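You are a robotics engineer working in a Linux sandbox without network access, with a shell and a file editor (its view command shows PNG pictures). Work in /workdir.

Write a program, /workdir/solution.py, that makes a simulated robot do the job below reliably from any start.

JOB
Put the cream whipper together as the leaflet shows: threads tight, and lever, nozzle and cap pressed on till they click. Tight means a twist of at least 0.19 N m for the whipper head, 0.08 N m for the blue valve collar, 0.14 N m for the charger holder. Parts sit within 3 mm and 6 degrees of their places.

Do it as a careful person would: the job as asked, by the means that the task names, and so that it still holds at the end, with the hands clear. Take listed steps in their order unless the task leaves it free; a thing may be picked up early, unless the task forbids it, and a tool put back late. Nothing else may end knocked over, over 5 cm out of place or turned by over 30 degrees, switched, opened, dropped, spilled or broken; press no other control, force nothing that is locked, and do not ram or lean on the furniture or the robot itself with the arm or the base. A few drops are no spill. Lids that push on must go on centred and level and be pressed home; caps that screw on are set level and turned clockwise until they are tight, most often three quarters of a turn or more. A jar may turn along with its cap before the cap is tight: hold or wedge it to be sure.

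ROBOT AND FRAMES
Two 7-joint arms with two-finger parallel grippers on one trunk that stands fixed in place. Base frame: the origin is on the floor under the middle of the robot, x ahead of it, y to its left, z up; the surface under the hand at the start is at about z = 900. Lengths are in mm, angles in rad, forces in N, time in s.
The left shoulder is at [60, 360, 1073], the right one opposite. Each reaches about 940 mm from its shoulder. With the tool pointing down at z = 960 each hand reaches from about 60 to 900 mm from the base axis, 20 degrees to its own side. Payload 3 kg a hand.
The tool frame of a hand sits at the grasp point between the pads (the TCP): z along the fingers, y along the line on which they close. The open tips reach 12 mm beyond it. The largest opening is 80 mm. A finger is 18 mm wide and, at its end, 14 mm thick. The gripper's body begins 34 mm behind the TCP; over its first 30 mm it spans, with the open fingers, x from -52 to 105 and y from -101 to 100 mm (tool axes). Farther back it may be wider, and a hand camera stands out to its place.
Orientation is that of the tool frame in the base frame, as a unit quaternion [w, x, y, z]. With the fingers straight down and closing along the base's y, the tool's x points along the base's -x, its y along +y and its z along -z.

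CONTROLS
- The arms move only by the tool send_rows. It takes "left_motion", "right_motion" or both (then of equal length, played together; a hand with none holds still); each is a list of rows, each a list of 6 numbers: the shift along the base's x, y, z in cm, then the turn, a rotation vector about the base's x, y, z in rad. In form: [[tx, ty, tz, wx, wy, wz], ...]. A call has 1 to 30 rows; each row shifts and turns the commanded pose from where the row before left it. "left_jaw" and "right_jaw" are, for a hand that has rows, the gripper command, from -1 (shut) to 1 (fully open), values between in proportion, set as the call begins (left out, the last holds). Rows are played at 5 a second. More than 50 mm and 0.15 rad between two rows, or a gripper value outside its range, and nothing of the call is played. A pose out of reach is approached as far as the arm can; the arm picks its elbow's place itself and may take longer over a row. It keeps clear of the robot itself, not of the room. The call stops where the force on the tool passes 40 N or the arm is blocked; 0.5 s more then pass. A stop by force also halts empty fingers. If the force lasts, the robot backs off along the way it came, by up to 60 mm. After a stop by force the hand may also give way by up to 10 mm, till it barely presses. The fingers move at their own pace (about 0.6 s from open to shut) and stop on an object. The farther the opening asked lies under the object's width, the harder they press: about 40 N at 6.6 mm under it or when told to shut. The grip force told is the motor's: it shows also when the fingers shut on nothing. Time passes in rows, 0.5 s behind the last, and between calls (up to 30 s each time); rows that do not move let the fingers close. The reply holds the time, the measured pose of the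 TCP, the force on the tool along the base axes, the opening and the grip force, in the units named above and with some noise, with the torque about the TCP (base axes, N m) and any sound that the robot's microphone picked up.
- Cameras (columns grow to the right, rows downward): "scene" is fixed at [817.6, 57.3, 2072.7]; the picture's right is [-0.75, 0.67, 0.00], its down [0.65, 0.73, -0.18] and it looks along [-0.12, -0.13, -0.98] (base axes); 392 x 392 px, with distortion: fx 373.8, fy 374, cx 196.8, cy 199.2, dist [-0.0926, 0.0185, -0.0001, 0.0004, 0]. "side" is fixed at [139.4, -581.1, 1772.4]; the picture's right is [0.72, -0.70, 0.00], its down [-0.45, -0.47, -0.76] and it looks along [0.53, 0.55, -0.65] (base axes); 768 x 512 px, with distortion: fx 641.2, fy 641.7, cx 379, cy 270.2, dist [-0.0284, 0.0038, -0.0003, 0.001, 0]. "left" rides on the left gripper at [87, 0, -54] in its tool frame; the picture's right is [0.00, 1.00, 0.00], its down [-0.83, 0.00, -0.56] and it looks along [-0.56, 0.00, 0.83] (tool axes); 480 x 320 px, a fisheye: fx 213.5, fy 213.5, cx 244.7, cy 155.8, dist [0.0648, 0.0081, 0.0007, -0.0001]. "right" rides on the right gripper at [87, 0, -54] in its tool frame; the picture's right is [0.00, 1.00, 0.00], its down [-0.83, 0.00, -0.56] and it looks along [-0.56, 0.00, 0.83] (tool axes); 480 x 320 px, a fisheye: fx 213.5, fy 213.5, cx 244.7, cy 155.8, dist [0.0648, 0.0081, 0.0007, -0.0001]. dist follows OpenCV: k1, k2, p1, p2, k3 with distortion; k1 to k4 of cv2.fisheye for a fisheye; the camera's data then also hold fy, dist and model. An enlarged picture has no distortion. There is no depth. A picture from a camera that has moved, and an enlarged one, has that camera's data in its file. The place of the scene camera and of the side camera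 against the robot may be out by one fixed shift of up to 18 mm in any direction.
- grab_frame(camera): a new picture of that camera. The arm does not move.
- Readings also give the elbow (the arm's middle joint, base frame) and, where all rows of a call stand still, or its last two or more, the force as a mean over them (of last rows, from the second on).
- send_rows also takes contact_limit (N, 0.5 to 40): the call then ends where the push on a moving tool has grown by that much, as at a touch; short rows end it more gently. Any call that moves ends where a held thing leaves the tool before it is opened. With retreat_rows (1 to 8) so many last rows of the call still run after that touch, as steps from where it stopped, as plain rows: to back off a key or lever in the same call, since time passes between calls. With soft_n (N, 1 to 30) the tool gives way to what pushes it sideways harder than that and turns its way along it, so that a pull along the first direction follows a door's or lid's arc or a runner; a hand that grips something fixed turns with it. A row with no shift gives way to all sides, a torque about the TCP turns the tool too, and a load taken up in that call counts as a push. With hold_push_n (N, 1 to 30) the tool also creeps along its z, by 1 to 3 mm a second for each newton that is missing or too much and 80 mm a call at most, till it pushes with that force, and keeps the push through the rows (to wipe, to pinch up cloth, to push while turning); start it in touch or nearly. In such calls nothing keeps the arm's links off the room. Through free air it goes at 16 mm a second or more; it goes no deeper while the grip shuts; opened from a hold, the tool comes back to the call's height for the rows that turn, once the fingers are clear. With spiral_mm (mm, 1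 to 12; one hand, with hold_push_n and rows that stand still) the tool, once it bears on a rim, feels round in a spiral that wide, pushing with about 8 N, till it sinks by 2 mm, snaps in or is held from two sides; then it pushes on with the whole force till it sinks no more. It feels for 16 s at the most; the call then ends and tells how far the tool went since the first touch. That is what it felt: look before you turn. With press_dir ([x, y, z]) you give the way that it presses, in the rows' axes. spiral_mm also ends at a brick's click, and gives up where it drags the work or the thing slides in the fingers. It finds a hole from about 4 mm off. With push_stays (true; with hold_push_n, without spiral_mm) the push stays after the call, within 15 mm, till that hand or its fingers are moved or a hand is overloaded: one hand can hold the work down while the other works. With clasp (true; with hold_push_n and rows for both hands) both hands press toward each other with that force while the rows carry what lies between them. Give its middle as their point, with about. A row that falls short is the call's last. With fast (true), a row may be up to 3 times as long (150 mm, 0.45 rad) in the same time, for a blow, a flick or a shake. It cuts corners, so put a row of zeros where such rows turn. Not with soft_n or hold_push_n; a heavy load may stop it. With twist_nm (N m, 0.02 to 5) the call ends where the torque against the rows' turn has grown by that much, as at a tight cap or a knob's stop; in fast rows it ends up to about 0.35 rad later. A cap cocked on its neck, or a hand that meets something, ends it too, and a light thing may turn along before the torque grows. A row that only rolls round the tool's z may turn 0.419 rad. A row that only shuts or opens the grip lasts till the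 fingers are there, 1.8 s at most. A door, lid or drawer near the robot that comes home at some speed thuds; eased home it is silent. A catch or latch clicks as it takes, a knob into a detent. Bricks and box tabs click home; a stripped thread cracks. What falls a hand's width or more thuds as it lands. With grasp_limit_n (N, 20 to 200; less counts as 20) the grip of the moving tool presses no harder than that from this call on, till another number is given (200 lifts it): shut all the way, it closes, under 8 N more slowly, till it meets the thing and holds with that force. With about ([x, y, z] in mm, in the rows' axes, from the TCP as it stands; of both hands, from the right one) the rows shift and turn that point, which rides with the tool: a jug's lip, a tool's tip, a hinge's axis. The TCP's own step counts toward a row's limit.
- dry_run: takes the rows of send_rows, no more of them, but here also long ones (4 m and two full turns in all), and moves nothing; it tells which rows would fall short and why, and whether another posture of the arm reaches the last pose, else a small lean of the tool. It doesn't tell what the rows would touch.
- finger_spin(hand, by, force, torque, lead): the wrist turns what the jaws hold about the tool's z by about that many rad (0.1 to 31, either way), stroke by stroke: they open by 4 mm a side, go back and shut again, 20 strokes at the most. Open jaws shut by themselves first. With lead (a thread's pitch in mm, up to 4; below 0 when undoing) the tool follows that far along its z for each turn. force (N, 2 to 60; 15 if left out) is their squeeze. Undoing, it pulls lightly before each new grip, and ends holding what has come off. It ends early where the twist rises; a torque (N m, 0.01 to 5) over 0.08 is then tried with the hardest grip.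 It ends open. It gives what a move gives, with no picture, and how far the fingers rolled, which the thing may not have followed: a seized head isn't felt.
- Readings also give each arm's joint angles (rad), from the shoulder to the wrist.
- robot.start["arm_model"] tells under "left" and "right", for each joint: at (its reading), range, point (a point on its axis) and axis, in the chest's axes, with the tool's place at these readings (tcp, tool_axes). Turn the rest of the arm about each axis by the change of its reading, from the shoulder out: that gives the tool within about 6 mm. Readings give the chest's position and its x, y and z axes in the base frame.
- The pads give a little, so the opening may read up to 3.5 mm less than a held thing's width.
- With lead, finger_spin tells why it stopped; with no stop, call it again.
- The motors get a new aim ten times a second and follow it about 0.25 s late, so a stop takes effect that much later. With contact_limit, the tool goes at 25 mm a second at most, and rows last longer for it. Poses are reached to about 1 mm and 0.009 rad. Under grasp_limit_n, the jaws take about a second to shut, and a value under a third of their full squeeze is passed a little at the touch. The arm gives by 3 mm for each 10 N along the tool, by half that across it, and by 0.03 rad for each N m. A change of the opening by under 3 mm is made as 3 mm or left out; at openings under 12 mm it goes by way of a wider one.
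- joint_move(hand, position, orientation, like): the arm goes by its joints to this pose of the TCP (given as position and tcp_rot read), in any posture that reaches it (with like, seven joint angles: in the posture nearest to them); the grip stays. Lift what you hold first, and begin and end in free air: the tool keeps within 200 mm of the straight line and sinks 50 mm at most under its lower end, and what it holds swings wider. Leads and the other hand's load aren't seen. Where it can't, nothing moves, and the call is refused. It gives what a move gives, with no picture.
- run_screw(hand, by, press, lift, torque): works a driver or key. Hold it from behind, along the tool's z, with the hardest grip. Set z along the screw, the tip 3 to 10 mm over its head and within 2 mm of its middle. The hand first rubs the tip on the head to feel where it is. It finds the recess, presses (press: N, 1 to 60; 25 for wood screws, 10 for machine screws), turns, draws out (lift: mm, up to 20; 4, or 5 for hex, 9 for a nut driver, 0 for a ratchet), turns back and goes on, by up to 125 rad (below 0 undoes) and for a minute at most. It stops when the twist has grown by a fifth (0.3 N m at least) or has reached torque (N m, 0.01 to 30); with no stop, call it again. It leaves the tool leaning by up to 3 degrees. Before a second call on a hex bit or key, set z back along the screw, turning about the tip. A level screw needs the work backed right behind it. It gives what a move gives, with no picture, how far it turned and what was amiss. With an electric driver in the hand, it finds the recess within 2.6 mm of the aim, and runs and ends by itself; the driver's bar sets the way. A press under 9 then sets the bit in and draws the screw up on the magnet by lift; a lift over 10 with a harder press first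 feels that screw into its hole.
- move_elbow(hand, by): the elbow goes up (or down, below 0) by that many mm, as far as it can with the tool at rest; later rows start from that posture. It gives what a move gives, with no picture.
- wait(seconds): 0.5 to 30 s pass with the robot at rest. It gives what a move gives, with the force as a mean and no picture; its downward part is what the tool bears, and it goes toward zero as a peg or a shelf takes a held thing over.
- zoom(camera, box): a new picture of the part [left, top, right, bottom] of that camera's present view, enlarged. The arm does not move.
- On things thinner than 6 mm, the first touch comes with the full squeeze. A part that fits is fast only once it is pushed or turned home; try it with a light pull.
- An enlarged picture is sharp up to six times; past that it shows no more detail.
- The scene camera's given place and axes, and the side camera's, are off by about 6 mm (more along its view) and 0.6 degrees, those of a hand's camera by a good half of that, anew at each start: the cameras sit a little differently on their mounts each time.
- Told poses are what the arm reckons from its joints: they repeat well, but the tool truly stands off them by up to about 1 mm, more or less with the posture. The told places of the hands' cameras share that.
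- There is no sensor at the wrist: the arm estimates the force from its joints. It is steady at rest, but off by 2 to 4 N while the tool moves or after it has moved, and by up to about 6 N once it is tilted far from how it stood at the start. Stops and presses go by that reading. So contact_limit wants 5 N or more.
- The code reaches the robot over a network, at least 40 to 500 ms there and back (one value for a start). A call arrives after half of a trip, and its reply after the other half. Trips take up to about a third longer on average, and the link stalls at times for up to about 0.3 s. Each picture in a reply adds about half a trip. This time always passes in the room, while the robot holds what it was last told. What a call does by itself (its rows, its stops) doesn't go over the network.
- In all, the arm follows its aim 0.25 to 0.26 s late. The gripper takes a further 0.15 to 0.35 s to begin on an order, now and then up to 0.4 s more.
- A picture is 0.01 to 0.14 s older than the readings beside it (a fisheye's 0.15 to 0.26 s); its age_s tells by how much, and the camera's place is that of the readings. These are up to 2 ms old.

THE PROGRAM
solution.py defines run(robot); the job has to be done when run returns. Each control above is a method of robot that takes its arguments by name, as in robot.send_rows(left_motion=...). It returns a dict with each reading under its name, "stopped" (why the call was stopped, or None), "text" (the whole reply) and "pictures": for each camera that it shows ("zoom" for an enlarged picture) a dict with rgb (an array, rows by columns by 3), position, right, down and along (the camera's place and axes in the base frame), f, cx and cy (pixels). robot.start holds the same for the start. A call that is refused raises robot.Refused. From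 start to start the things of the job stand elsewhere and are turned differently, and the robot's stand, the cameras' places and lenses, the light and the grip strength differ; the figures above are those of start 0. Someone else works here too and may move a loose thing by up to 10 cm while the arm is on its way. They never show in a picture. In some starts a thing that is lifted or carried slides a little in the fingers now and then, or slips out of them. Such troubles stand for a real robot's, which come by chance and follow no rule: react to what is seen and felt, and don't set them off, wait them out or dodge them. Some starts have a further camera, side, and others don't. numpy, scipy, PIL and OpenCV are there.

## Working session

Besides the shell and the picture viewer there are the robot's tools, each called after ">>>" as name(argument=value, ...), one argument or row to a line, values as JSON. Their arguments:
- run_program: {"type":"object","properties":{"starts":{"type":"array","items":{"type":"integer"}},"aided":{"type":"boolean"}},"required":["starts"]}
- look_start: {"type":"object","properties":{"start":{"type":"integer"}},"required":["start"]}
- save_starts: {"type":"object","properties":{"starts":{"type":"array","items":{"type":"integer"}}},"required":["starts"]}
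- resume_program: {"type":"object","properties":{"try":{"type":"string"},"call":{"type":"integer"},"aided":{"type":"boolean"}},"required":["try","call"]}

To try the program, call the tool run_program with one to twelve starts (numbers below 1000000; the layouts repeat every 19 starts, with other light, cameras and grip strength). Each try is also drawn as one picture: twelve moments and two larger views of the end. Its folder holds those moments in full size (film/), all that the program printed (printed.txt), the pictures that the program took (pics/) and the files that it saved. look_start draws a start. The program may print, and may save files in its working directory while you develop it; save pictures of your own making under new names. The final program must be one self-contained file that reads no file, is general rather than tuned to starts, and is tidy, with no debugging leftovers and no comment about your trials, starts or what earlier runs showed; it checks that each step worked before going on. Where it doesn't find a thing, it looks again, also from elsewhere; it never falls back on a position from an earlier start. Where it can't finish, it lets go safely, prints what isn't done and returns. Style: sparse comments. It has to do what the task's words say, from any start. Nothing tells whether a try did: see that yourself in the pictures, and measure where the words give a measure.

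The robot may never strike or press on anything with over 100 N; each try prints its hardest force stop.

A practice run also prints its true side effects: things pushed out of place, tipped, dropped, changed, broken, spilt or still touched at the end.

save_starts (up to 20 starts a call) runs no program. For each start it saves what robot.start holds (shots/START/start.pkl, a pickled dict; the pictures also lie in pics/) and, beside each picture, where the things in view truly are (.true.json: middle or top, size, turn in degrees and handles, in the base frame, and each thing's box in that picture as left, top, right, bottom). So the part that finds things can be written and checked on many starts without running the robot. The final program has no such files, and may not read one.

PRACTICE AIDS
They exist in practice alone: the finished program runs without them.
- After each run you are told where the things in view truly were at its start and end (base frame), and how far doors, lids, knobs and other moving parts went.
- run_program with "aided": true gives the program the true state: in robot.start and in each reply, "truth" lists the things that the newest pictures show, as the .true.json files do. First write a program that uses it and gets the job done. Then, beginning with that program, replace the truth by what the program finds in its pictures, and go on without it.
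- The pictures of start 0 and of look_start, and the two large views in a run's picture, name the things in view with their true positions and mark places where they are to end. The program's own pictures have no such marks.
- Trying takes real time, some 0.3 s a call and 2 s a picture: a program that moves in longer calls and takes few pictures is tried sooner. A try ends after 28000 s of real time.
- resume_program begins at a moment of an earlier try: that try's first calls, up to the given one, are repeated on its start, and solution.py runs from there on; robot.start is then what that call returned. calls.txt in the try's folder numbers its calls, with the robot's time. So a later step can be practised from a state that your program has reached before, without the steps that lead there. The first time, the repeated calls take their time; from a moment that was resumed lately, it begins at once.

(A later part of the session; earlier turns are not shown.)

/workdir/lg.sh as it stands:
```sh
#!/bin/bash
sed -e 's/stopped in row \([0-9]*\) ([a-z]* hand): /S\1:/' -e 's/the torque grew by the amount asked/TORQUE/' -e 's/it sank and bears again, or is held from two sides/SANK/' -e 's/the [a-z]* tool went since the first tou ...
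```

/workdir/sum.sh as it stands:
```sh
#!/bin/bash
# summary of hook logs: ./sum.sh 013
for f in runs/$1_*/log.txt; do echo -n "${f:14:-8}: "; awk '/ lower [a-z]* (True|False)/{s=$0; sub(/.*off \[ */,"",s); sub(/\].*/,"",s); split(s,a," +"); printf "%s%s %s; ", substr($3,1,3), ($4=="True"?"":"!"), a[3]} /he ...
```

>>> run_program(
  starts=[57,58,59,60,61,62,63,65,67,70,75,86],
  aided=true,
)

```text
start 57: the program ran to its end; ended at 703 s after 386 calls; force stops 0; side effects: none; picture: runs/016_start57/film.png
truly, at the start (base frame, mm): whipper bottle middle [660.0, 40.0, 1033.0], turned -90.0 degrees; red gasket middle [600.0, 190.0, 969.0], turned -90.0 degrees; brass valve middle [600.0, 310.0, 977.0], turned -90.0 degrees; cream charger middle [745.0, -110.0, 997.0], turned -90.0 degrees; whipper head middle [730.0, 195.0, 982.0], turned -90.0 degrees; blue valve collar middle [730.0, 320.0, 983.0], turned -90.0 degrees; blue lever middle [601.0, -100.0, 972.0], turned -90.0 degrees; charger holder middle [745.0, -200.0, 1000.0], turned -90.0 degrees; white nozzle middle [615.0, -200.0, 986.0], turned -90.0 degrees; red nozzle cap middle [675.0, -280.0, 972.0], turned -90.0 degrees; pastry board middle [685.0, 40.0, 938.0], turned -90.0 degrees
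truly, at the end (base frame, mm): whipper bottle middle [576.0, 47.0, 1033.0], turned -96.0 degrees; red gasket middle [576.0, 47.0, 1099.0], turned -92.0 degrees; brass valve middle [575.0, 32.0, 1125.0], turned -140.0 degrees; cream charger middle [580.0, 61.0, 1145.0], turned -136.0 degrees; whipper head middle [576.0, 47.0, 1106.0], turned 89.0 degrees; blue valve collar middle [576.0, 32.0, 1132.0], turned -91.0 degrees; blue lever middle [614.0, 47.0, 1121.0], turned 90.0 degrees; charger holder middle [745.0, -200.0, 1000.0], turned -90.0 degrees; white nozzle middle [615.0, -200.0, 986.0], turned -90.0 degrees; red nozzle cap middle [675.0, -280.0, 972.0], turned -90.0 degrees; kitchen scale tare button middle [664.0, 465.0, 919.0], slid to -0.0 (shut 0.0, open 2.0)
truly, parts that move: dial turns from 0 (shut) to 355 (open) degrees: 0 at the start, 0 to 0 on the way, 0 at the end; kitchen scale tare button slides from 0 (shut) to 2 (open) mm: -0 at the start, -0 to -0 on the way, -0 at the end
gasket: in place (+0.3 mm)
head: tight at 0.75 N m (+0.8 mm)
valve: STAGED lay, yaw 44
valve: in place (+0.4 mm)
collar: tight at 0.37 N m (-0.0 mm)
lever: clicked on (-0.5 mm)
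charger: STAGED seat
charger: no hand can grip it the way it lies
Stopped: the charger could not be found or fitted.
Not fitted: charger, holder, nozzle, cap.

start 58: the program ran to its end; ended at 838 s after 357 calls; force stops 0; side effects: none; picture: runs/016_start58/film.png
truly, at the start (base frame, mm): whipper bottle middle [660.0, -60.0, 1033.0], turned -90.0 degrees; red gasket middle [600.0, 90.0, 969.0], turned -90.0 degrees; brass valve middle [600.0, 210.0, 977.0], turned -90.0 degrees; cream charger middle [745.0, -210.0, 997.0], turned -90.0 degrees; whipper head middle [730.0, 95.0, 982.0], turned -90.0 degrees; blue valve collar middle [730.0, 220.0, 983.0], turned -90.0 degrees; blue lever middle [601.0, -200.0, 972.0], turned -90.0 degrees; charger holder middle [745.0, -300.0, 1000.0], turned -90.0 degrees; white nozzle middle [615.0, -300.0, 986.0], turned -90.0 degrees; red nozzle cap middle [675.0, -380.0, 972.0], turned -90.0 degrees; pastry board middle [685.0, -60.0, 938.0], turned -90.0 degrees
truly, at the end (base frame, mm): whipper bottle middle [579.0, -26.0, 1033.0], turned -96.0 degrees; red gasket middle [579.0, -26.0, 1099.0], turned -93.0 degrees; brass valve middle [578.0, -42.0, 1125.0], turned -96.0 degrees; cream charger middle [580.0, -11.0, 1145.0], turned -141.0 degrees; whipper head middle [579.0, -26.0, 1106.0], turned 85.0 degrees; blue valve collar middle [578.0, -41.0, 1132.0], turned -96.0 degrees; blue lever middle [617.0, -30.0, 1121.0], turned 84.0 degrees; charger holder middle [580.0, -11.0, 1149.0], turned -96.0 degrees; white nozzle middle [578.0, -41.0, 1163.0], turned -7.0 degrees; red nozzle cap middle [578.0, -41.0, 1185.0], turned -22.0 degrees; kitchen scale tare button middle [664.0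, 365.0, 919.0], slid to -0.0 (shut 0.0, open 2.0); silicone spatula middle [590.0, 620.0, 906.0], turned -90.0 degrees
truly, parts that move: kitchen scale tare button slides from 0 (shut) to 2 (open) mm: -0 at the start, -0 to -0 on the way, -0 at the end; dial turns from 0 (shut) to 355 (open) degrees: 0 at the start, 0 to 0 on the way, 0 at the end
gasket: in place (+0.5 mm)
head: tight at 0.51 N m (+1.1 mm)
valve: in place (+0.6 mm)
collar: tight at 0.43 N m (+0.3 mm)
lever: clicked on (-0.8 mm)
charger: in place (+0.0 mm)
holder: tight at 0.28 N m (-0.3 mm)
nozzle: clicked on (-0.2 mm)
cap: clicked on (-0.0 mm)
The whipper is assembled.

start 59: the program ran to its end; ended at 939 s after 460 calls; force stops 0; side effects: none; picture: runs/016_start59/film.png
truly, at the start (base frame, mm): whipper bottle middle [660.0, -10.0, 1033.0], turned -90.0 degrees; red gasket middle [600.0, 140.0, 969.0], turned -90.0 degrees; brass valve middle [600.0, 260.0, 977.0], turned -90.0 degrees; cream charger middle [745.0, -160.0, 997.0], turned -90.0 degrees; whipper head middle [730.0, 145.0, 982.0], turned -90.0 degrees; blue valve collar middle [730.0, 270.0, 983.0], turned -90.0 degrees; blue lever middle [601.0, -150.0, 972.0], turned -90.0 degrees; charger holder middle [745.0, -250.0, 1000.0], turned -90.0 degrees; white nozzle middle [615.0, -250.0, 986.0], turned -90.0 degrees; red nozzle cap middle [675.0, -330.0, 972.0], turned -90.0 degrees
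truly, at the end (base frame, mm): whipper bottle middle [571.0, 15.0, 1033.0], turned -99.0 degrees; red gasket middle [571.0, 15.0, 1099.0], turned -99.0 degrees; cream charger middle [573.0, 29.0, 1145.0], turned -53.0 degrees; whipper head middle [571.0, 15.0, 1106.0], turned 82.0 degrees; blue valve collar middle [569.0, 0.0, 1132.0], turned -175.0 degrees; blue lever middle [609.0, 10.0, 1121.0], turned 83.0 degrees; charger holder middle [573.0, 30.0, 1149.0], turned -39.0 degrees; white nozzle middle [569.0, 0.0, 1163.0], turned -8.0 degrees; red nozzle cap middle [569.0, 0.0, 1185.0], turned -1.0 degrees; kitchen scale tare button middle [664.0, 415.0, 919.0], slid to -0.0 (shut 0.0, open 2.0)
truly, parts that move: kitchen scale tare button slides from 0 (shut) to 2 (open) mm: -0 at the start, -0 to -0 on the way, -0 at the end; dial turns from 0 (shut) to 355 (open) degrees: 0 at the start, 0 to 0 on the way, 0 at the end
gasket: the fingers did not get it
gasket: in place (+0.2 mm)
head: STAGED seat
head: tight at 0.92 N m (+0.6 mm)
valve: in place (+0.4 mm)
collar: STAGED lay, yaw 76
collar: tight at 0.37 N m (-0.1 mm)
lever: clicked on (-1.0 mm)
charger: in place (-0.1 mm)
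holder: STAGED lay, yaw -57
holder: tight at 0.40 N m (-0.5 mm)
nozzle: clicked on (-0.5 mm)
cap: STAGED lay, yaw -70
cap: it has to be gripped from another side
cap: clicked on (-0.5 mm)
The whipper is assembled.

start 60: the program ran to its end; ended at 738 s after 349 calls; force stops 0; side effects: none; picture: runs/016_start60/film.png
truly, at the start (base frame, mm): whipper bottle middle [660.0, -60.0, 1033.0], turned -90.0 degrees; red gasket middle [600.0, 90.0, 969.0], turned -90.0 degrees; brass valve middle [600.0, 210.0, 977.0], turned -90.0 degrees; cream charger middle [745.0, -210.0, 997.0], turned -90.0 degrees; whipper head middle [730.0, 95.0, 982.0], turned -90.0 degrees; blue valve collar middle [730.0, 220.0, 983.0], turned -90.0 degrees; blue lever middle [601.0, -200.0, 972.0], turned -90.0 degrees; charger holder middle [745.0, -300.0, 1000.0], turned -90.0 degrees; white nozzle middle [615.0, -300.0, 986.0], turned -90.0 degrees; red nozzle cap middle [675.0, -380.0, 972.0], turned -90.0 degrees; pastry board middle [685.0, -60.0, 938.0], turned -90.0 degrees; kitchen scale tare button middle [664.0, 365.0, 919.0], slid to -0.0 (shut 0.0, open 2.0)
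truly, at the end (base frame, mm): whipper bottle middle [571.0, -29.0, 1033.0], turned -95.0 degrees; red gasket middle [571.0, -29.0, 1099.0], turned -95.0 degrees; brass valve middle [571.0, -44.0, 1125.0], turned -92.0 degrees; cream charger middle [572.0, -14.0, 1145.0], turned -94.0 degrees; whipper head middle [571.0, -29.0, 1106.0], turned 87.0 degrees; blue valve collar middle [571.0, -44.0, 1132.0], turned -92.0 degrees; blue lever middle [610.0, -31.0, 1121.0], turned 87.0 degrees; charger holder middle [572.0, -14.0, 1149.0], turned -93.0 degrees; white nozzle middle [571.0, -44.0, 1163.0], turned -3.0 degrees; red nozzle cap middle [571.0, -44.0, 1185.0], turned -18.0 degrees; kitchen scale tare button middle [664.0, 365.0, 919.0], slid to -0.0 (shut 0.0, open 2.0); silicone spatula middle [590.0, 620.0, 906.0], turned -90.0 degrees
truly, parts that move: kitchen scale tare button slides from 0 (shut) to 2 (open) mm: -0 at the start, -0 to -0 on the way, -0 at the end; dial turns from 0 (shut) to 355 (open) degrees: 0 at the start, 0 to 0 on the way, 0 at the end
gasket: in place (+0.0 mm)
head: tight at 0.47 N m (+0.4 mm)
valve: in place (+0.4 mm)
collar: tight at 0.22 N m (+0.1 mm)
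lever: clicked on (-1.0 mm)
charger: in place (-0.0 mm)
holder: tight at 0.38 N m (-0.7 mm)
nozzle: clicked on (-0.3 mm)
cap: clicked on (-0.4 mm)
The whipper is assembled.

start 61: the program ran to its end; ended at 320 s after 192 calls; force stops 0; side effects: none; picture: runs/016_start61/film.png
truly, at the start (base frame, mm): whipper bottle middle [710.0, -160.0, 1033.0], turned -90.0 degrees; red gasket middle [650.0, -10.0, 969.0], turned -90.0 degrees; brass valve middle [650.0, 110.0, 977.0], turned -90.0 degrees; cream charger middle [795.0, -310.0, 997.0], turned -90.0 degrees; whipper head middle [780.0, -5.0, 982.0], turned -90.0 degrees; blue valve collar middle [780.0, 120.0, 983.0], turned -90.0 degrees; blue lever middle [651.0, -300.0, 972.0], turned -90.0 degrees; charger holder middle [795.0, -400.0, 1000.0], turned -90.0 degrees; white nozzle middle [665.0, -400.0, 986.0], turned -90.0 degrees; red nozzle cap middle [725.0, -480.0, 972.0], turned -90.0 degrees; pastry board middle [735.0, -160.0, 938.0], turned -90.0 degrees
truly, at the end (base frame, mm): whipper bottle middle [624.0, -25.0, 1033.0], turned -100.0 degrees; red gasket middle [624.0, -25.0, 1099.0], turned -100.0 degrees; brass valve middle [633.0, 95.0, 970.0], turned -162.0 degrees; cream charger middle [795.0, -310.0, 997.0], turned -90.0 degrees; whipper head middle [624.0, -25.0, 1106.0], turned 94.0 degrees; blue valve collar middle [780.0, 120.0, 983.0], turned -90.0 degrees; blue lever middle [651.0, -300.0, 972.0], turned -90.0 degrees; charger holder middle [795.0, -400.0, 1000.0], turned -90.0 degrees; white nozzle middle [665.0, -400.0, 986.0], turned -90.0 degrees; red nozzle cap middle [725.0, -480.0, 972.0], turned -90.0 degrees; silicone spatula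 middle [640.0, 520.0, 906.0], turned -90.0 degrees
truly, parts that move: kitchen scale tare button slides from 0 (shut) to 2 (open) mm: -0 at the start, -0 to -0 on the way, -0 at the end; dial turns from 0 (shut) to 355 (open) degrees: 0 at the start, 0 to 0 on the way, 0 at the end
gasket: in place (+0.2 mm)
head: tight at 0.77 N m (+0.4 mm)
valve: STAGED lay, yaw 109
valve: no hand can grip it the way it lies
valve: no hand can grip it the way it lies
valve: no hand can grip it the way it lies
valve: no hand can grip it the way it lies
valve: no hand can grip it the way it lies
valve: no hand can grip it the way it lies
valve: no hand can grip it the way it lies
valve: no hand can grip it the way it lies
valve: no hand can grip it the way it lies
Stopped: the valve could not be found or fitted.
Not fitted: valve, collar, lever, charger, holder, nozzle, cap.

start 62: the program ran to its end; ended at 916 s after 477 calls; force stops 1, the hardest at 48 N; side effects: none; picture: runs/016_start62/film.png
truly, at the start (base frame, mm): whipper bottle middle [710.0, -160.0, 1033.0], turned -90.0 degrees; red gasket middle [650.0, -10.0, 969.0], turned -90.0 degrees; brass valve middle [650.0, 110.0, 977.0], turned -90.0 degrees; cream charger middle [795.0, -310.0, 997.0], turned -90.0 degrees; whipper head middle [780.0, -5.0, 982.0], turned -90.0 degrees; blue valve collar middle [780.0, 120.0, 983.0], turned -90.0 degrees; blue lever middle [651.0, -300.0, 972.0], turned -90.0 degrees; charger holder middle [795.0, -400.0, 1000.0], turned -90.0 degrees; white nozzle middle [665.0, -400.0, 986.0], turned -90.0 degrees; red nozzle cap middle [725.0, -480.0, 972.0], turned -90.0 degrees; pastry board middle [735.0, -160.0, 938.0], turned -90.0 degrees
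truly, at the end (base frame, mm): whipper bottle middle [627.0, -66.0, 1033.0], turned -99.0 degrees; red gasket middle [627.0, -65.0, 1099.0], turned -103.0 degrees; brass valve middle [627.0, -81.0, 1125.0], turned 41.0 degrees; cream charger middle [626.0, -50.0, 1145.0], turned -86.0 degrees; whipper head middle [627.0, -66.0, 1106.0], turned 94.0 degrees; blue valve collar middle [628.0, -81.0, 1132.0], turned -93.0 degrees; blue lever middle [665.0, -62.0, 1121.0], turned 95.0 degrees; charger holder middle [625.0, -51.0, 1149.0], turned -86.0 degrees; white nozzle middle [627.0, -81.0, 1164.0], turned -26.0 degrees; red nozzle cap middle [627.0, -81.0, 1185.0], turned 99.0 degrees; silicone spatula middle [640.0, 520.0, 906.0], turned -90.0 degrees
truly, parts that move: kitchen scale tare button slides from 0 (shut) to 2 (open) mm: -0 at the start, -0 to -0 on the way, -0 at the end; dial turns from 0 (shut) to 355 (open) degrees: 0 at the start, 0 to 0 on the way, 0 at the end
gasket: STAGED seat
gasket: it slipped out of the fingers
gasket: in place (+1.1 mm)
head: tight at 0.61 N m (+1.5 mm)
valve: the left arm fell short (stopped in row 29 (left hand): the force on the tool passed its limit at 48 N (the readings are from after the stop); the commanded pose is now the measured one)
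valve: in place (+1.1 mm)
collar: it is no longer where it was seen
collar: tight at 0.20 N m (+0.4 mm)
lever: clicked on (-0.4 mm)
charger: in place (+0.7 mm)
holder: tight at 0.54 N m (+0.1 mm)
nozzle: STAGED lay, yaw 37
nozzle: clicked on (+1.0 mm)
cap: STAGED lay, yaw 161
cap: it has to be gripped from another side
cap: clicked on (+0.3 mm)
The whipper is assembled.

start 63: the program ran to its end; ended at 986 s after 484 calls; force stops 0; side effects: none; picture: runs/016_start63/film.png
truly, at the start (base frame, mm): whipper bottle middle [660.0, -60.0, 1033.0], turned -90.0 degrees; red gasket middle [600.0, 90.0, 969.0], turned -90.0 degrees; brass valve middle [600.0, 210.0, 977.0], turned -90.0 degrees; cream charger middle [745.0, -210.0, 997.0], turned -90.0 degrees; whipper head middle [730.0, 95.0, 982.0], turned -90.0 degrees; blue valve collar middle [730.0, 220.0, 983.0], turned -90.0 degrees; blue lever middle [601.0, -200.0, 972.0], turned -90.0 degrees; charger holder middle [745.0, -300.0, 1000.0], turned -90.0 degrees; white nozzle middle [615.0, -300.0, 986.0], turned -90.0 degrees; red nozzle cap middle [675.0, -380.0, 972.0], turned -90.0 degrees; kitchen scale tare button middle [664.0, 365.0, 919.0], slid to -0.0 (shut 0.0, open 2.0); pastry board middle [685.0, -60.0, 938.0], turned -90.0 degrees
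truly, at the end (base frame, mm): whipper bottle middle [579.0, 7.0, 1033.0], turned -99.0 degrees; red gasket middle [579.0, 7.0, 1099.0], turned -114.0 degrees; brass valve middle [576.0, -8.0, 1125.0], turned -85.0 degrees; cream charger middle [581.0, 22.0, 1145.0], turned -56.0 degrees; whipper head middle [579.0, 7.0, 1106.0], turned 80.0 degrees; blue valve collar middle [576.0, -8.0, 1132.0], turned -142.0 degrees; blue lever middle [617.0, 0.0, 1121.0], turned 80.0 degrees; charger holder middle [582.0, 22.0, 1149.0], turned -39.0 degrees; white nozzle middle [576.0, -8.0, 1164.0], turned 2.0 degrees; red nozzle cap middle [576.0, -8.0, 1185.0], turned 167.0 degrees; kitchen scale tare button middle [664.0, 365.0, 919.0], slid to -0.0 (shut 0.0, open 2.0); silicone spatula middle [590.0, 620.0, 906.0], turned -90.0 degrees
truly, parts that move: kitchen scale tare button slides from 0 (shut) to 2 (open) mm: -0 at the start, -0 to -0 on the way, -0 at the end; dial turns from 0 (shut) to 355 (open) degrees: 0 at the start, 0 to 0 on the way, 0 at the end
gasket: STAGED seat
gasket: in place (-0.0 mm)
head: tight at 0.60 N m (+0.3 mm)
valve: in place (-0.1 mm)
collar: STAGED lay, yaw 52
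collar: tight at 0.22 N m (-0.6 mm)
lever: clicked on (-0.5 mm)
charger: in place (+0.6 mm)
holder: STAGED lay, yaw -34
holder: it does not go onto its seat
holder: tight at 0.28 N m (-0.3 mm)
nozzle: clicked on (+0.5 mm)
cap: STAGED lay, yaw 170
cap: it is no longer where it was seen
cap: it has to be gripped from another side
cap: clicked on (+0.1 mm)
The whipper is assembled.

start 65: the program ran to its end; ended at 776 s after 392 calls; force stops 0; side effects: none; picture: runs/016_start65/film.png
truly, at the start (base frame, mm): whipper bottle middle [660.0, -160.0, 1033.0], turned -90.0 degrees; red gasket middle [600.0, -10.0, 969.0], turned -90.0 degrees; brass valve middle [600.0, 110.0, 977.0], turned -90.0 degrees; cream charger middle [745.0, -310.0, 997.0], turned -90.0 degrees; whipper head middle [730.0, -5.0, 982.0], turned -90.0 degrees; blue valve collar middle [730.0, 120.0, 983.0], turned -90.0 degrees; blue lever middle [601.0, -300.0, 972.0], turned -90.0 degrees; charger holder middle [745.0, -400.0, 1000.0], turned -90.0 degrees; white nozzle middle [615.0, -400.0, 986.0], turned -90.0 degrees; red nozzle cap middle [675.0, -480.0, 972.0], turned -90.0 degrees; kitchen scale tare button middle [664.0, 265.0, 919.0], slid to -0.0 (shut 0.0, open 2.0); kitchen scale middle [750.0, 320.0, 909.0], turned -90.0 degrees
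truly, at the end (base frame, mm): whipper bottle middle [580.0, 11.0, 1033.0], turned -99.0 degrees; red gasket middle [581.0, 10.0, 1099.0], turned -105.0 degrees; brass valve middle [578.0, -4.0, 1125.0], turned -103.0 degrees; cream charger middle [584.0, 26.0, 1145.0], turned -116.0 degrees; whipper head middle [580.0, 11.0, 1106.0], turned 78.0 degrees; blue valve collar middle [577.0, -4.0, 1132.0], turned -88.0 degrees; blue lever middle [618.0, 2.0, 1121.0], turned 76.0 degrees; charger holder middle [584.0, 25.0, 1149.0], turned -88.0 degrees; white nozzle middle [577.0, -4.0, 1163.0], turned -15.0 degrees; red nozzle cap middle [577.0, -4.0, 1185.0], turned -11.0 degrees; silicone spatula middle [590.0, 520.0, 906.0], turned -90.0 degrees; kitchen scale tare button middle [664.0, 265.0, 919.0], slid to -0.0 (shut 0.0, open 2.0)
truly, parts that move: kitchen scale tare button slides from 0 (shut) to 2 (open) mm: -0 at the start, -0 to -0 on the way, -0 at the end; dial turns from 0 (shut) to 355 (open) degrees: 0 at the start, 0 to 0 on the way, 0 at the end
gasket: in place (+0.3 mm)
head: tight at 0.73 N m (+0.9 mm)
valve: in place (+0.4 mm)
collar: it is no longer where it was seen
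collar: tight at 0.37 N m (-0.1 mm)
lever: clicked on (-0.5 mm)
charger: it slipped out of the fingers
charger: in place (+0.7 mm)
holder: tight at 0.29 N m (+0.0 mm)
nozzle: clicked on (-0.0 mm)
cap: clicked on (-0.0 mm)
The whipper is assembled.

start 67: the program ran to its end; ended at 954 s after 422 calls; force stops 0; side effects: none; picture: runs/016_start67/film.png
truly, at the start (base frame, mm): whipper bottle middle [710.0, -10.0, 1033.0], turned -90.0 degrees; red gasket middle [650.0, 140.0, 969.0], turned -90.0 degrees; brass valve middle [650.0, 260.0, 977.0], turned -90.0 degrees; cream charger middle [795.0, -160.0, 997.0], turned -90.0 degrees; whipper head middle [780.0, 145.0, 982.0], turned -90.0 degrees; blue valve collar middle [780.0, 270.0, 983.0], turned -90.0 degrees; blue lever middle [651.0, -150.0, 972.0], turned -90.0 degrees; charger holder middle [795.0, -250.0, 1000.0], turned -90.0 degrees; white nozzle middle [665.0, -250.0, 986.0], turned -90.0 degrees; red nozzle cap middle [725.0, -330.0, 972.0], turned -90.0 degrees; kitchen scale tare button middle [714.0, 415.0, 919.0], slid to -0.0 (shut 0.0, open 2.0)
truly, at the end (base frame, mm): whipper bottle middle [623.0, -71.0, 1033.0], turned -100.0 degrees; red gasket middle [623.0, -71.0, 1099.0], turned -100.0 degrees; brass valve middle [620.0, -86.0, 1125.0], turned -154.0 degrees; cream charger middle [625.0, -56.0, 1145.0], turned -53.0 degrees; whipper head middle [623.0, -71.0, 1106.0], turned 81.0 degrees; blue valve collar middle [620.0, -86.0, 1132.0], turned -158.0 degrees; blue lever middle [660.0, -77.0, 1121.0], turned 82.0 degrees; charger holder middle [625.0, -56.0, 1149.0], turned -23.0 degrees; white nozzle middle [620.0, -86.0, 1163.0], turned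 -9.0 degrees; red nozzle cap middle [620.0, -86.0, 1185.0], turned -23.0 degrees; kitchen scale tare button middle [714.0, 415.0, 919.0], slid to -0.0 (shut 0.0, open 2.0)
truly, parts that move: kitchen scale tare button slides from 0 (shut) to 2 (open) mm: -0 at the start, -0 to -0 on the way, -0 at the end; dial turns from 0 (shut) to 355 (open) degrees: 0 at the start, 0 to 0 on the way, 0 at the end
gasket: in place (+0.2 mm)
head: tight at 0.59 N m (+0.6 mm)
valve: STAGED lay, yaw 37
valve: in place (+0.5 mm)
collar: STAGED lay, yaw 62
collar: tight at 0.35 N m (-0.3 mm)
lever: clicked on (-0.4 mm)
charger: in place (+0.8 mm)
holder: STAGED lay, yaw -61
holder: tight at 0.33 N m (+0.2 mm)
nozzle: clicked on (+0.1 mm)
cap: STAGED seat
cap: clicked on (+0.2 mm)
The whipper is assembled.

start 70: the program ran to its end; ended at 987 s after 500 calls; force stops 1, the hardest at 52 N; side effects: none; picture: runs/016_start70/film.png
truly, at the start (base frame, mm): whipper bottle middle [710.0, -160.0, 1033.0], turned -90.0 degrees; red gasket middle [650.0, -10.0, 969.0], turned -90.0 degrees; brass valve middle [650.0, 110.0, 977.0], turned -90.0 degrees; cream charger middle [795.0, -310.0, 997.0], turned -90.0 degrees; whipper head middle [780.0, -5.0, 982.0], turned -90.0 degrees; blue valve collar middle [780.0, 120.0, 983.0], turned -90.0 degrees; blue lever middle [651.0, -300.0, 972.0], turned -90.0 degrees; charger holder middle [795.0, -400.0, 1000.0], turned -90.0 degrees; white nozzle middle [665.0, -400.0, 986.0], turned -90.0 degrees; red nozzle cap middle [725.0, -480.0, 972.0], turned -90.0 degrees
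truly, at the end (base frame, mm): whipper bottle middle [627.0, -73.0, 1033.0], turned -118.0 degrees; red gasket middle [627.0, -73.0, 1099.0], turned -120.0 degrees; brass valve middle [627.0, -89.0, 1125.0], turned 78.0 degrees; cream charger middle [627.0, -58.0, 1145.0], turned -24.0 degrees; whipper head middle [627.0, -73.0, 1106.0], turned 91.0 degrees; blue valve collar middle [627.0, -89.0, 1132.0], turned -71.0 degrees; blue lever middle [665.0, -73.0, 1121.0], turned 91.0 degrees; charger holder middle [627.0, -58.0, 1149.0], turned -89.0 degrees; white nozzle middle [627.0, -89.0, 1163.0], turned -31.0 degrees; red nozzle cap middle [627.0, -89.0, 1185.0], turned -177.0 degrees; silicone spatula middle [640.0, 520.0, 906.0], turned -90.0 degrees
truly, parts that move: kitchen scale tare button slides from 0 (shut) to 2 (open) mm: -0 at the start, -0 to -0 on the way, -0 at the end; dial turns from 0 (shut) to 355 (open) degrees: 0 at the start, 0 to 0 on the way, 0 at the end
gasket: in place (-0.2 mm)
head: STAGED seat
head: tight at 0.62 N m (+0.2 mm)
valve: the left arm fell short (stopped in row 18 (left hand): the force on the tool passed its limit at 52 N (the readings are from after the stop); the commanded pose is now the measured one)
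valve: in place (-0.1 mm)
collar: tight at 0.29 N m (-0.7 mm)
lever: clicked on (-0.3 mm)
charger: STAGED lay, yaw 135
charger: in place (+0.6 mm)
holder: tight at 0.30 N m (-0.2 mm)
nozzle: STAGED lay, yaw 37
nozzle: clicked on (+0.2 mm)
cap: it slipped out of the fingers
cap: clicked on (+0.1 mm)
The whipper is assembled.

start 75: the program ran to its end; ended at 824 s after 359 calls; force stops 0; side effects: none; picture: runs/016_start75/film.png
truly, at the start (base frame, mm): whipper bottle middle [660.0, -110.0, 1033.0], turned -90.0 degrees; red gasket middle [600.0, 40.0, 969.0], turned -90.0 degrees; brass valve middle [600.0, 160.0, 977.0], turned -90.0 degrees; cream charger middle [745.0, -260.0, 997.0], turned -90.0 degrees; whipper head middle [730.0, 45.0, 982.0], turned -90.0 degrees; blue valve collar middle [730.0, 170.0, 983.0], turned -90.0 degrees; blue lever middle [601.0, -250.0, 972.0], turned -90.0 degrees; charger holder middle [745.0, -350.0, 1000.0], turned -90.0 degrees; white nozzle middle [615.0, -350.0, 986.0], turned -90.0 degrees; red nozzle cap middle [675.0, -430.0, 972.0], turned -90.0 degrees; pastry board middle [685.0, -110.0, 938.0], turned -90.0 degrees; kitchen scale tare button middle [664.0, 315.0, 919.0], slid to -0.0 (shut 0.0, open 2.0)
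truly, at the end (base frame, mm): whipper bottle middle [583.0, -69.0, 1033.0], turned -99.0 degrees; red gasket middle [582.0, -69.0, 1099.0], turned 34.0 degrees; brass valve middle [580.0, -85.0, 1125.0], turned -87.0 degrees; cream charger middle [586.0, -55.0, 1145.0], turned -59.0 degrees; whipper head middle [583.0, -69.0, 1106.0], turned 78.0 degrees; blue valve collar middle [579.0, -85.0, 1132.0], turned -87.0 degrees; blue lever middle [620.0, -78.0, 1121.0], turned 76.0 degrees; charger holder middle [586.0, -55.0, 1149.0], turned -89.0 degrees; white nozzle middle [579.0, -85.0, 1163.0], turned -14.0 degrees; red nozzle cap middle [579.0, -85.0, 1185.0], turned -29.0 degrees; silicone spatula middle [590.0, 570.0, 906.0], turned -90.0 degrees; kitchen scale tare button middle [664.0, 315.0, 919.0], slid to -0.0 (shut 0.0, open 2.0)
truly, parts that move: kitchen scale tare button slides from 0 (shut) to 2 (open) mm: -0 at the start, -0 to -0 on the way, -0 at the end; dial turns from 0 (shut) to 355 (open) degrees: 0 at the start, 0 to 0 on the way, 0 at the end
gasket: in place (+1.2 mm)
head: tight at 0.64 N m (+1.5 mm)
valve: in place (+1.4 mm)
collar: tight at 0.26 N m (+0.7 mm)
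lever: clicked on (-0.2 mm)
charger: in place (+0.7 mm)
holder: tight at 0.30 N m (+0.2 mm)
nozzle: clicked on (+0.2 mm)
cap: clicked on (+0.2 mm)
The whipper is assembled.

start 86: the program ran to its end; ended at 725 s after 385 calls; force stops 0; side effects: none; picture: runs/016_start86/film.png
truly, at the start (base frame, mm): whipper bottle middle [710.0, -10.0, 1033.0], turned -90.0 degrees; red gasket middle [650.0, 140.0, 969.0], turned -90.0 degrees; brass valve middle [650.0, 260.0, 977.0], turned -90.0 degrees; cream charger middle [795.0, -160.0, 997.0], turned -90.0 degrees; whipper head middle [780.0, 145.0, 982.0], turned -90.0 degrees; blue valve collar middle [780.0, 270.0, 983.0], turned -90.0 degrees; blue lever middle [651.0, -150.0, 972.0], turned -90.0 degrees; charger holder middle [795.0, -250.0, 1000.0], turned -90.0 degrees; white nozzle middle [665.0, -250.0, 986.0], turned -90.0 degrees; red nozzle cap middle [725.0, -330.0, 972.0], turned -90.0 degrees
truly, at the end (base frame, mm): whipper bottle middle [623.0, -67.0, 1033.0], turned -100.0 degrees; red gasket middle [623.0, -67.0, 1099.0], turned -100.0 degrees; brass valve middle [620.0, -82.0, 1125.0], turned -88.0 degrees; cream charger middle [627.0, -52.0, 1145.0], turned -59.0 degrees; whipper head middle [623.0, -67.0, 1106.0], turned 77.0 degrees; blue valve collar middle [620.0, -82.0, 1132.0], turned -88.0 degrees; blue lever middle [660.0, -75.0, 1121.0], turned 77.0 degrees; charger holder middle [627.0, -52.0, 1149.0], turned -88.0 degrees; white nozzle middle [620.0, -82.0, 1163.0], turned -14.0 degrees; red nozzle cap middle [620.0, -82.0, 1185.0], turned -28.0 degrees; kitchen scale tare button middle [714.0, 415.0, 919.0], slid to -0.0 (shut 0.0, open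 2.0)
truly, parts that move: kitchen scale tare button slides from 0 (shut) to 2 (open) mm: -0 at the start, -0 to -0 on the way, -0 at the end; dial turns from 0 (shut) to 355 (open) degrees: 0 at the start, 0 to 0 on the way, 0 at the end
gasket: it found no way there; nothing moved
gasket: in place (+1.5 mm)
head: tight at 0.69 N m (+1.9 mm)
valve: in place (+1.5 mm)
collar: tight at 0.26 N m (+1.3 mm)
lever: clicked on (-0.6 mm)
charger: in place (+0.2 mm)
holder: tight at 0.23 N m (-0.3 mm)
nozzle: clicked on (-0.0 mm)
cap: clicked on (-0.0 mm)
The whipper is assembled.
```

```bash
cd /workdir; ./sum.sh 016; for s in 62 70; do echo == $s; grep -n -B14 -A14 "fell short" runs/016_start$s/log.txt | ./lg.sh | cut -c1-260; done
```

```text
57: gas 4.7; hea 7.9; val 2.5; col 4.6; lev 0.3; (snap 15.) 
58: gas 4.4; hea 7.8; val 0.2; col 4.2; lev 0.4; (snap 12.2) cha 0.1; hol 4.3; noz 5.1; (snap 9.5) cap 0.8; (snap 6.4) 
59: gas 4.5; val 0.5; col 4.7; lev 0.; (snap 15.5) cha 0.5; hol 4.1; noz 4.7; (snap 12.9) cap 1.2; (snap 8.1) 
60: gas 3.4; hea 8.2; val 0.3; col 4.8; lev 0.3; (snap 17.) cha 0.3; hol 4.6; noz 5.2; (snap 11.) (snap -0.1) cap -0.2; 
61: gas 4.5; hea 8.; 
62: hea 8.1; (FORCE) (FORCE) val 1.5; col 4.4; lev -0.; (snap 14.8) cha 0.3; hol 4.5; noz 4.2; (snap 10.8) cap 2.3; (snap 9.) 
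63: hea 8.2; val 0.2; col 4.6; lev 0.4; (snap 13.7) cha 0.4; (spiral) hol! 66.2; (spiral) hol! 66.1; (spiral) hol! 66.3; hol 4.4; noz 7.3; (snap 10.) (snap -1.7) cap 0.; 
65: gas 4.6; hea 8.; val 1.; col 4.3; lev 0.5; (snap 17.1) (SLID) (spiral) cha -1.; hol 4.6; noz 5.5; (snap 11.) cap 1.2; (snap 8.4) 
67: gas 4.3; hea 8.4; val 0.6; col 4.2; lev 0.4; (snap 13.9) cha 0.2; hol 4.8; noz 4.4; (snap 7.7) (snap 8.) 
70: gas 4.2; (FORCE) (REACH) (FORCE) val 0.9; col 4.3; lev -0.5; (snap 15.6) cha 0.9; hol 4.1; noz 5.6; (snap 9.9) cap 1.9; (snap 8.5) 
75: gas 6.1; hea 7.9; val 0.3; col 4.1; lev 0.3; (snap 15.6) cha 0.4; hol 4.5; noz 5.; (snap 10.2) cap 1.3; (snap 8.9) 
86: gas 5.9; hea 7.8; val 0.3; col 4.; lev 0.2; (snap 14.4) cha 0.4; hol 4.2; noz 4.3; (snap 8.7) cap 0.8; (snap 11.5) 
== 62
38- 163.7 gripped head q0.46 skew 12 err [ 0.1  0.8 -0.1] dyaw 0.7 o 57.2 27.3
39- 168.6 hover head yaw -1 lean 12 q0.51 whipper err [1.1 0.3 0. ] held q0.69 [ 3.2  0.  20.6] err [-0.1  0.1  0.6] dyaw 1.2
40- 175.9     lower/go [ 626.6  -35.7 1115.9] F [-0.1 -0.2  2. ] o 57.2 27.3 | head 628,-36,1095 y14 t0
41- 175.9 lower head True off [-0.3  0.   8.1] | head 628,-36,1095 y14 t0
42- 231.6    twist 0.47 F 27 | head 627,-36,1087 y184 t0 | bottle 627,-36,964 y-10 t0
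43- 234.9    twist 0.61 F 26 | head 626,-36,1087 y183 t0 | bottle 626,-36,964 y-11 t0
44- 245.1 probe head 1.5 | head 626,-36,1087 y183 t0 | bottle 626,-36,964 y-11 t0
45- 245.1 PRINT head: tight at 0.61 N m (+1.5 mm)
46- 251.8 inspect left q0.75 err [1.1 0.3 0. ] dyaw 0.2 cam [ 2.2 -3.6 -1.5  0.5 -0.  -0.2]
47- 251.8 read_head q0.75 err [1.1 0.3 0. ] dyaw 0.2 | head 626,-36,1087 y183 t0
48- 259.4 PLAN valve left yaw -135 lean 0 bottle [626.3 -21.5] | bottle 626,-22,964 y-11 t0
49- 265.1 inspect left q0.75 err [0.6 0.7 0. ] dyaw 0.2 cam [ 2.1 -3.5 -1.3  0.5 -0.1 -0.2]
50- 279.8 gripped valve q0.89 skew 0 err [ 1.  1. -0.] o 10.8 26.7
51- 288.8     travel/go [ 662.3  -63.8 1126.1] F [-0.2  0.   2.6] o 10.8 26.9 | valve 664,-73,1100 y249 t43 S29:the force on the tool passed its limit at 48 N (the readings are from after the stop); the commanded pose is now the measured one
52: 288.8 PRINT valve: the left arm fell short (S29:the force on the tool passed its limit at 48 N (the readings are from after the stop); the commanded pose is now the measured one)
53- 288.8 trouble [ 662.3  -63.8 1126.1] | valve 664,-73,1100 y249 t43
54- 297.4     set_down/go [651.3 111.5 991.1] F [0.2 0.6 2.4] o 10.8 27.1 | valve 650,110,964 y0 t0
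55- 300 cleared | valve 650,110,964 y0 t0
56- 305.8 scan left [651.2 111.8]
57- 305.8   found valve q0.71 err [-1.4  0.4  0. ] tilt 4/true 0
58- 305.8 PLAN valve left yaw -135 lean 6 bottle [626.7 -21.3] | bottle 626,-22,964 y-11 t0
59- 320.7 gripped valve q0.80 skew 1 err [ 0.5  1.4 -0.2] tilt 7/true 0 o 10.8 27.2
60- 328.3 hover valve yaw -6 lean 1 q0.78 whipper err [0.6 1.  0. ] dyaw 0.3 held q0.86 [-0.3  0.1 26.5] err [0.5 0.7 1.2] tilt 0/true 7
61- 334.7     lower/go [ 627.3  -36.8 1140. ] F [ 0.5 -0.3  1.1] o 10.8 27.1 | valve 628,-37,1112 y129 t6
62- 334.7 lower valve True off [-0.2 -0.1  1.5] | valve 628,-37,1112 y129 t6
63- 344.1 probe valve 1.1 | valve 627,-37,1112 y129 t0 | bottle 626,-22,964 y-10 t0
64- 344.1 PRINT valve: in place (+1.1 mm)
65- 350.6 inspect left q0.74 err [0.8 0.9 0. ] dyaw -0.5 cam [ 2.3 -3.3 -1.6  0.5 -0.1 -0.2]
66- 350.6 PLAN collar left yaw 0 lean 0 bottle [626.8 -21.1] | bottle 626,-22,964 y-10 t0
== 70
31- 140.7 cleared | head 627,-29,1095 y29 t0
32- 142.3 scan left [627.2 -28.6]
33- 156.1 on_seat head q0.77 err [0.  0.7 0.2] dyaw 0.5
34- 216.5    twist 0.62 F 28 | head 627,-28,1087 y201 t0 | bottle 627,-28,964 y-8 t0
35- 219.1    twist 0.23 F 30 | head 627,-28,1087 y200 t0 | bottle 627,-28,964 y-9 t0
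36- 230.4 probe head 0.2 | head 627,-28,1087 y200 t0 | bottle 627,-28,964 y-9 t0
37- 230.4 PRINT head: tight at 0.62 N m (+0.2 mm)
38- 236.9 inspect left q0.72 err [ 0.3  0.1 -0. ] dyaw 0 cam [ 1.5  0.3  0.2 -0.3 -0.2 -0.1]
39- 236.9 read_head q0.72 err [ 0.3  0.1 -0. ] dyaw 0 | head 627,-28,1087 y200 t0
40- 256.2 inspect left q0.70 err [ 0.1  0.1 -0. ] dyaw -0.1 cam [ 1.5  0.2  0.4 -0.3 -0.1 -0.1]
41- 256.2 read_head q0.70 err [ 0.1  0.1 -0. ] dyaw -0.1 | head 627,-28,1087 y180 t0
42- 256.2 PLAN valve left yaw -135 lean 0 bottle [627.1 -27.8] | bottle 627,-28,964 y-29 t0
43- 270.8 gripped valve q0.94 skew 0 err [ 0.2  0.2 -0. ] o 10.5 38.2
44- 278.7     travel/go [ 647.9   31.3 1113. ] F [-0.5  0.3  2.9] o 10.5 38.4 | valve 655,38,1087 y13 t41 left hand out of reach,approached as far as the arm can: row 18 (row 18: the arm would meet the other arm; short by 27 mm and 0 rad) S18:the force on the 
45: 278.7 PRINT valve: the left arm fell short (S18:the force on the tool passed its limit at 52 N (the readings are from after the stop); the commanded pose is now the measured one)
46- 278.7 trouble [ 647.9   31.3 1113. ] | valve 655,38,1087 y13 t41
47- 285.4     set_down/go [649.9 110.3 991.2] F [0.4 0.4 0.9] o 10.5 38.1 | valve 650,110,964 y0 t0
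48- 287.8 cleared | valve 650,110,964 y0 t0
49- 293.5 scan left [649.8 110.7]
50- 293.5   found valve q0.62 err [-1.6  0.3  0. ] tilt 6/true 0
51- 293.5 PLAN valve left yaw -135 lean 6 bottle [627.1 -27.8] | bottle 628,-28,964 y-29 t0
52- 308.4 gripped valve q0.95 skew 2 err [-0.3  1.   0.1] tilt 4/true 1 o 10.5 38.3
53- 316.5 hover valve yaw 4 lean 2 q0.83 whipper err [-0.1  0.2 -0. ] dyaw -0 held q0.86 [ 1.  -0.1 27.6] err [-0.2 -0.3  1.5] tilt 0/true 4
54- 323.2     lower/go [ 628.6  -43.9 1140.6] F [1.3 1.8 2.1] o 10.9 37.5 | valve 628,-44,1112 y167 t4
55- 323.2 lower valve True off [ 0.6 -0.4  0.9] | valve 628,-44,1112 y167 t4
56- 332.9 probe valve -0.1 | valve 628,-44,1112 y167 t0 | bottle 628,-28,964 y-29 t0
57- 332.9 PRINT valve: in place (-0.1 mm)
58- 339.6 inspect left q0.77 err [ 0.2  0.1 -0. ] dyaw -0 cam [ 1.6  0.5  0.4 -0.3 -0.1 -0.1]
59- 344.9 PLAN collar left yaw 0 lean 0 bottle [627.5 -13.1] | bottle 626,-14,964 y-29 t0
```

```bash
cd /workdir && grep -A22 "STAGED seat" runs/016_start57/log.txt | ./lg.sh | cut -c1-240 | head -40; echo; grep -A14 "STAGED lay" runs/016_start61/log.txt | ./lg.sh | cut -c1-240 | head -20; echo; grep -B5 -A12 "found no way" runs/016_start86/log.txt | ./lg.sh | cut -c1-240
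```

```text
 493.7 PRINT charger: STAGED seat
 493.7 trouble [ 574.7   63.5 1181.8] | charger 579,61,1111 y-45 t6
 496.4 cleared | charger 579,61,1111 y-45 t7
 498.9 scan right [574.5  63.4]
 498.9   found charger q0.55 err [ 261.2  105.8 -147. ] tilt 90/true 7
 498.9 PRINT charger: no hand can grip it the way it lies
 498.9 trouble [ 514.1   63.  1209.6] | charger 579,61,1111 y-45 t7
 509.9 cleared | charger 579,61,1111 y-45 t7
 513.2 scan right [839. 134.]
 522.3 scan right [839. 134.]
 556.9 scan left [684.  284.8]
 564.7 scan right [684.  46.]
 570.6 scan right [ 684.  -192.8]
 579.4 scan left [534.  284.8]
 599.3 scan right [534.  46.]
 615.4 scan right [ 534.  -192.8]
 634.2 scan left [684.  284.8]
 644 scan right [684.  46.]
 652.8 scan right [ 684.  -192.8]
 662.9 scan left [784.  284.8]
 682.6 scan right [784.  46.]
 695.9 scan right [ 784.  -192.8]
 703.2 PRINT Stopped: the charger could not be found or fitted.

 251.3 PRINT valve: STAGED lay,yaw 109
 251.3 trouble [ 622.6  121.4 1016. ] | valve 633,95,962 y-72 t90
 253.5 cleared | valve 633,95,962 y-72 t90
 258.7 scan left [622.6 121.9]
 258.7   found valve q0.71 err [-0.4 -0.2  2. ] tilt 90/true 90
 258.7 PRINT valve: no hand can grip it the way it lies
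 258.7 trouble [ 563.6  121.3 1210.4] | valve 633,95,962 y-72 t90
 263 cleared | valve 633,95,962 y-72 t90
 264.6 scan left [636.2  82.5]
 264.6   found valve q0.68 err [-0.4 -0.1  2. ] tilt 90/true 90
 264.6 PRINT valve: no hand can grip it the way it lies
 264.6 trouble [ 576.1   82.9 1209.5] | valve 633,95,962 y-72 t90
 268.9 cleared | valve 633,95,962 y-72 t90
 270.3 scan left [636.3  82.6]
 270.3   found valve q0.63 err [-0.6  0.1  2. ] tilt 90/true 90

  12   found charger q0.70 err [-2.   3.4  0. ]
  18.8 scan right [ 728. -236.]
  18.8   found cap q1.00 err [-0.9  2.9  0. ]
  32.6 inspect right q0.72 err [-0.1  0.4  0. ] cam [ 1.5  0.8 -2.6  0.1 -0.4 -0.4]
  35.3 hold right q0.72 [ 558.3 -109.2 1250. ] | bottle 710,-10,964 y0 t0
  35.3 PRINT gasket: it found no way there; nothing moved
  35.3 trouble [ 429.6  399.7 1260. ] | gasket 650,140,964 y0 t0
  37.5 cleared | gasket 650,140,964 y0 t0
  40.2 scan left [648.4 139.6]
  40.2   found gasket q1.00 err [-2.5 -1.1  0. ]
  51.6 inspect right q0.75 err [0.3 0.2 0. ] cam [ 1.1  1.1 -2.5  0.1 -0.5 -0.4]
  70.9 hold right q0.55 [ 708.6   -9.6 1019.3] | bottle 710,-9,964 y0 t0
  75.8 PLAN gasket left yaw 0 lean 0 bottle [621.8 -37. ] | bottle 622,-37,964 y0 t0
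  83.6 inspect left q0.66 err [ 0.6  0.3 -0. ] cam [ 2.4  0.5 -2.2 -0.3 -0.1 -0.1]
  92.8 gripped gasket q0.96 skew 0 err [-0.1 -0.6 -0. ] o 28.1 2.7
  97.6 hover gasket yaw -1 lean 0 q0.65 whipper err [ 0.3  0.4 -0. ] held q0.14 [-0.2  0.  15.4] err [-0.  -0.3 -0.2]
 104     lower/go [ 622.7  -36.7 1115.3] F [-0.5  1.3  1.2] o 28.1 2.5 | gasket 623,-37,1100 y-1 t0
 104 lower gasket True off [ 0.6 -0.1  5.9] | gasket 623,-37,1100 y-1 t0
```

```bash
cd /workdir && ls runs/016_start62 runs/016_start62/film; grep -n -E " 2(7[5-9]|8[0-9])\.[0-9]" runs/016_start62/calls.txt | cut -c1-400 | head -20; sed -n 1,3p runs/016_start62/calls.txt | cut -c1-300
```

```text
runs/016_start62:
calls.txt
film
film.png
log.pkl
log.txt
pics
printed.txt
solution.py

runs/016_start62/film:
00_0s.png
01_40s.png
02_76s.png
03_113s.png
04_161s.png
05_224s.png
06_280s.png
07_397s.png
08_551s.png
09_683s.png
10_801s.png
11_916s.png
166:166 275.7 s send_rows
167:167 277.5 s send_rows
168:168 278.7 s send_rows
169:169 279.8 s send_rows
170:170 281.2 s send_rows
171:171 288.8 s send_rows
1 2.5 s send_rows
2 2.5 s zoom
3 2.7 s zoom
```

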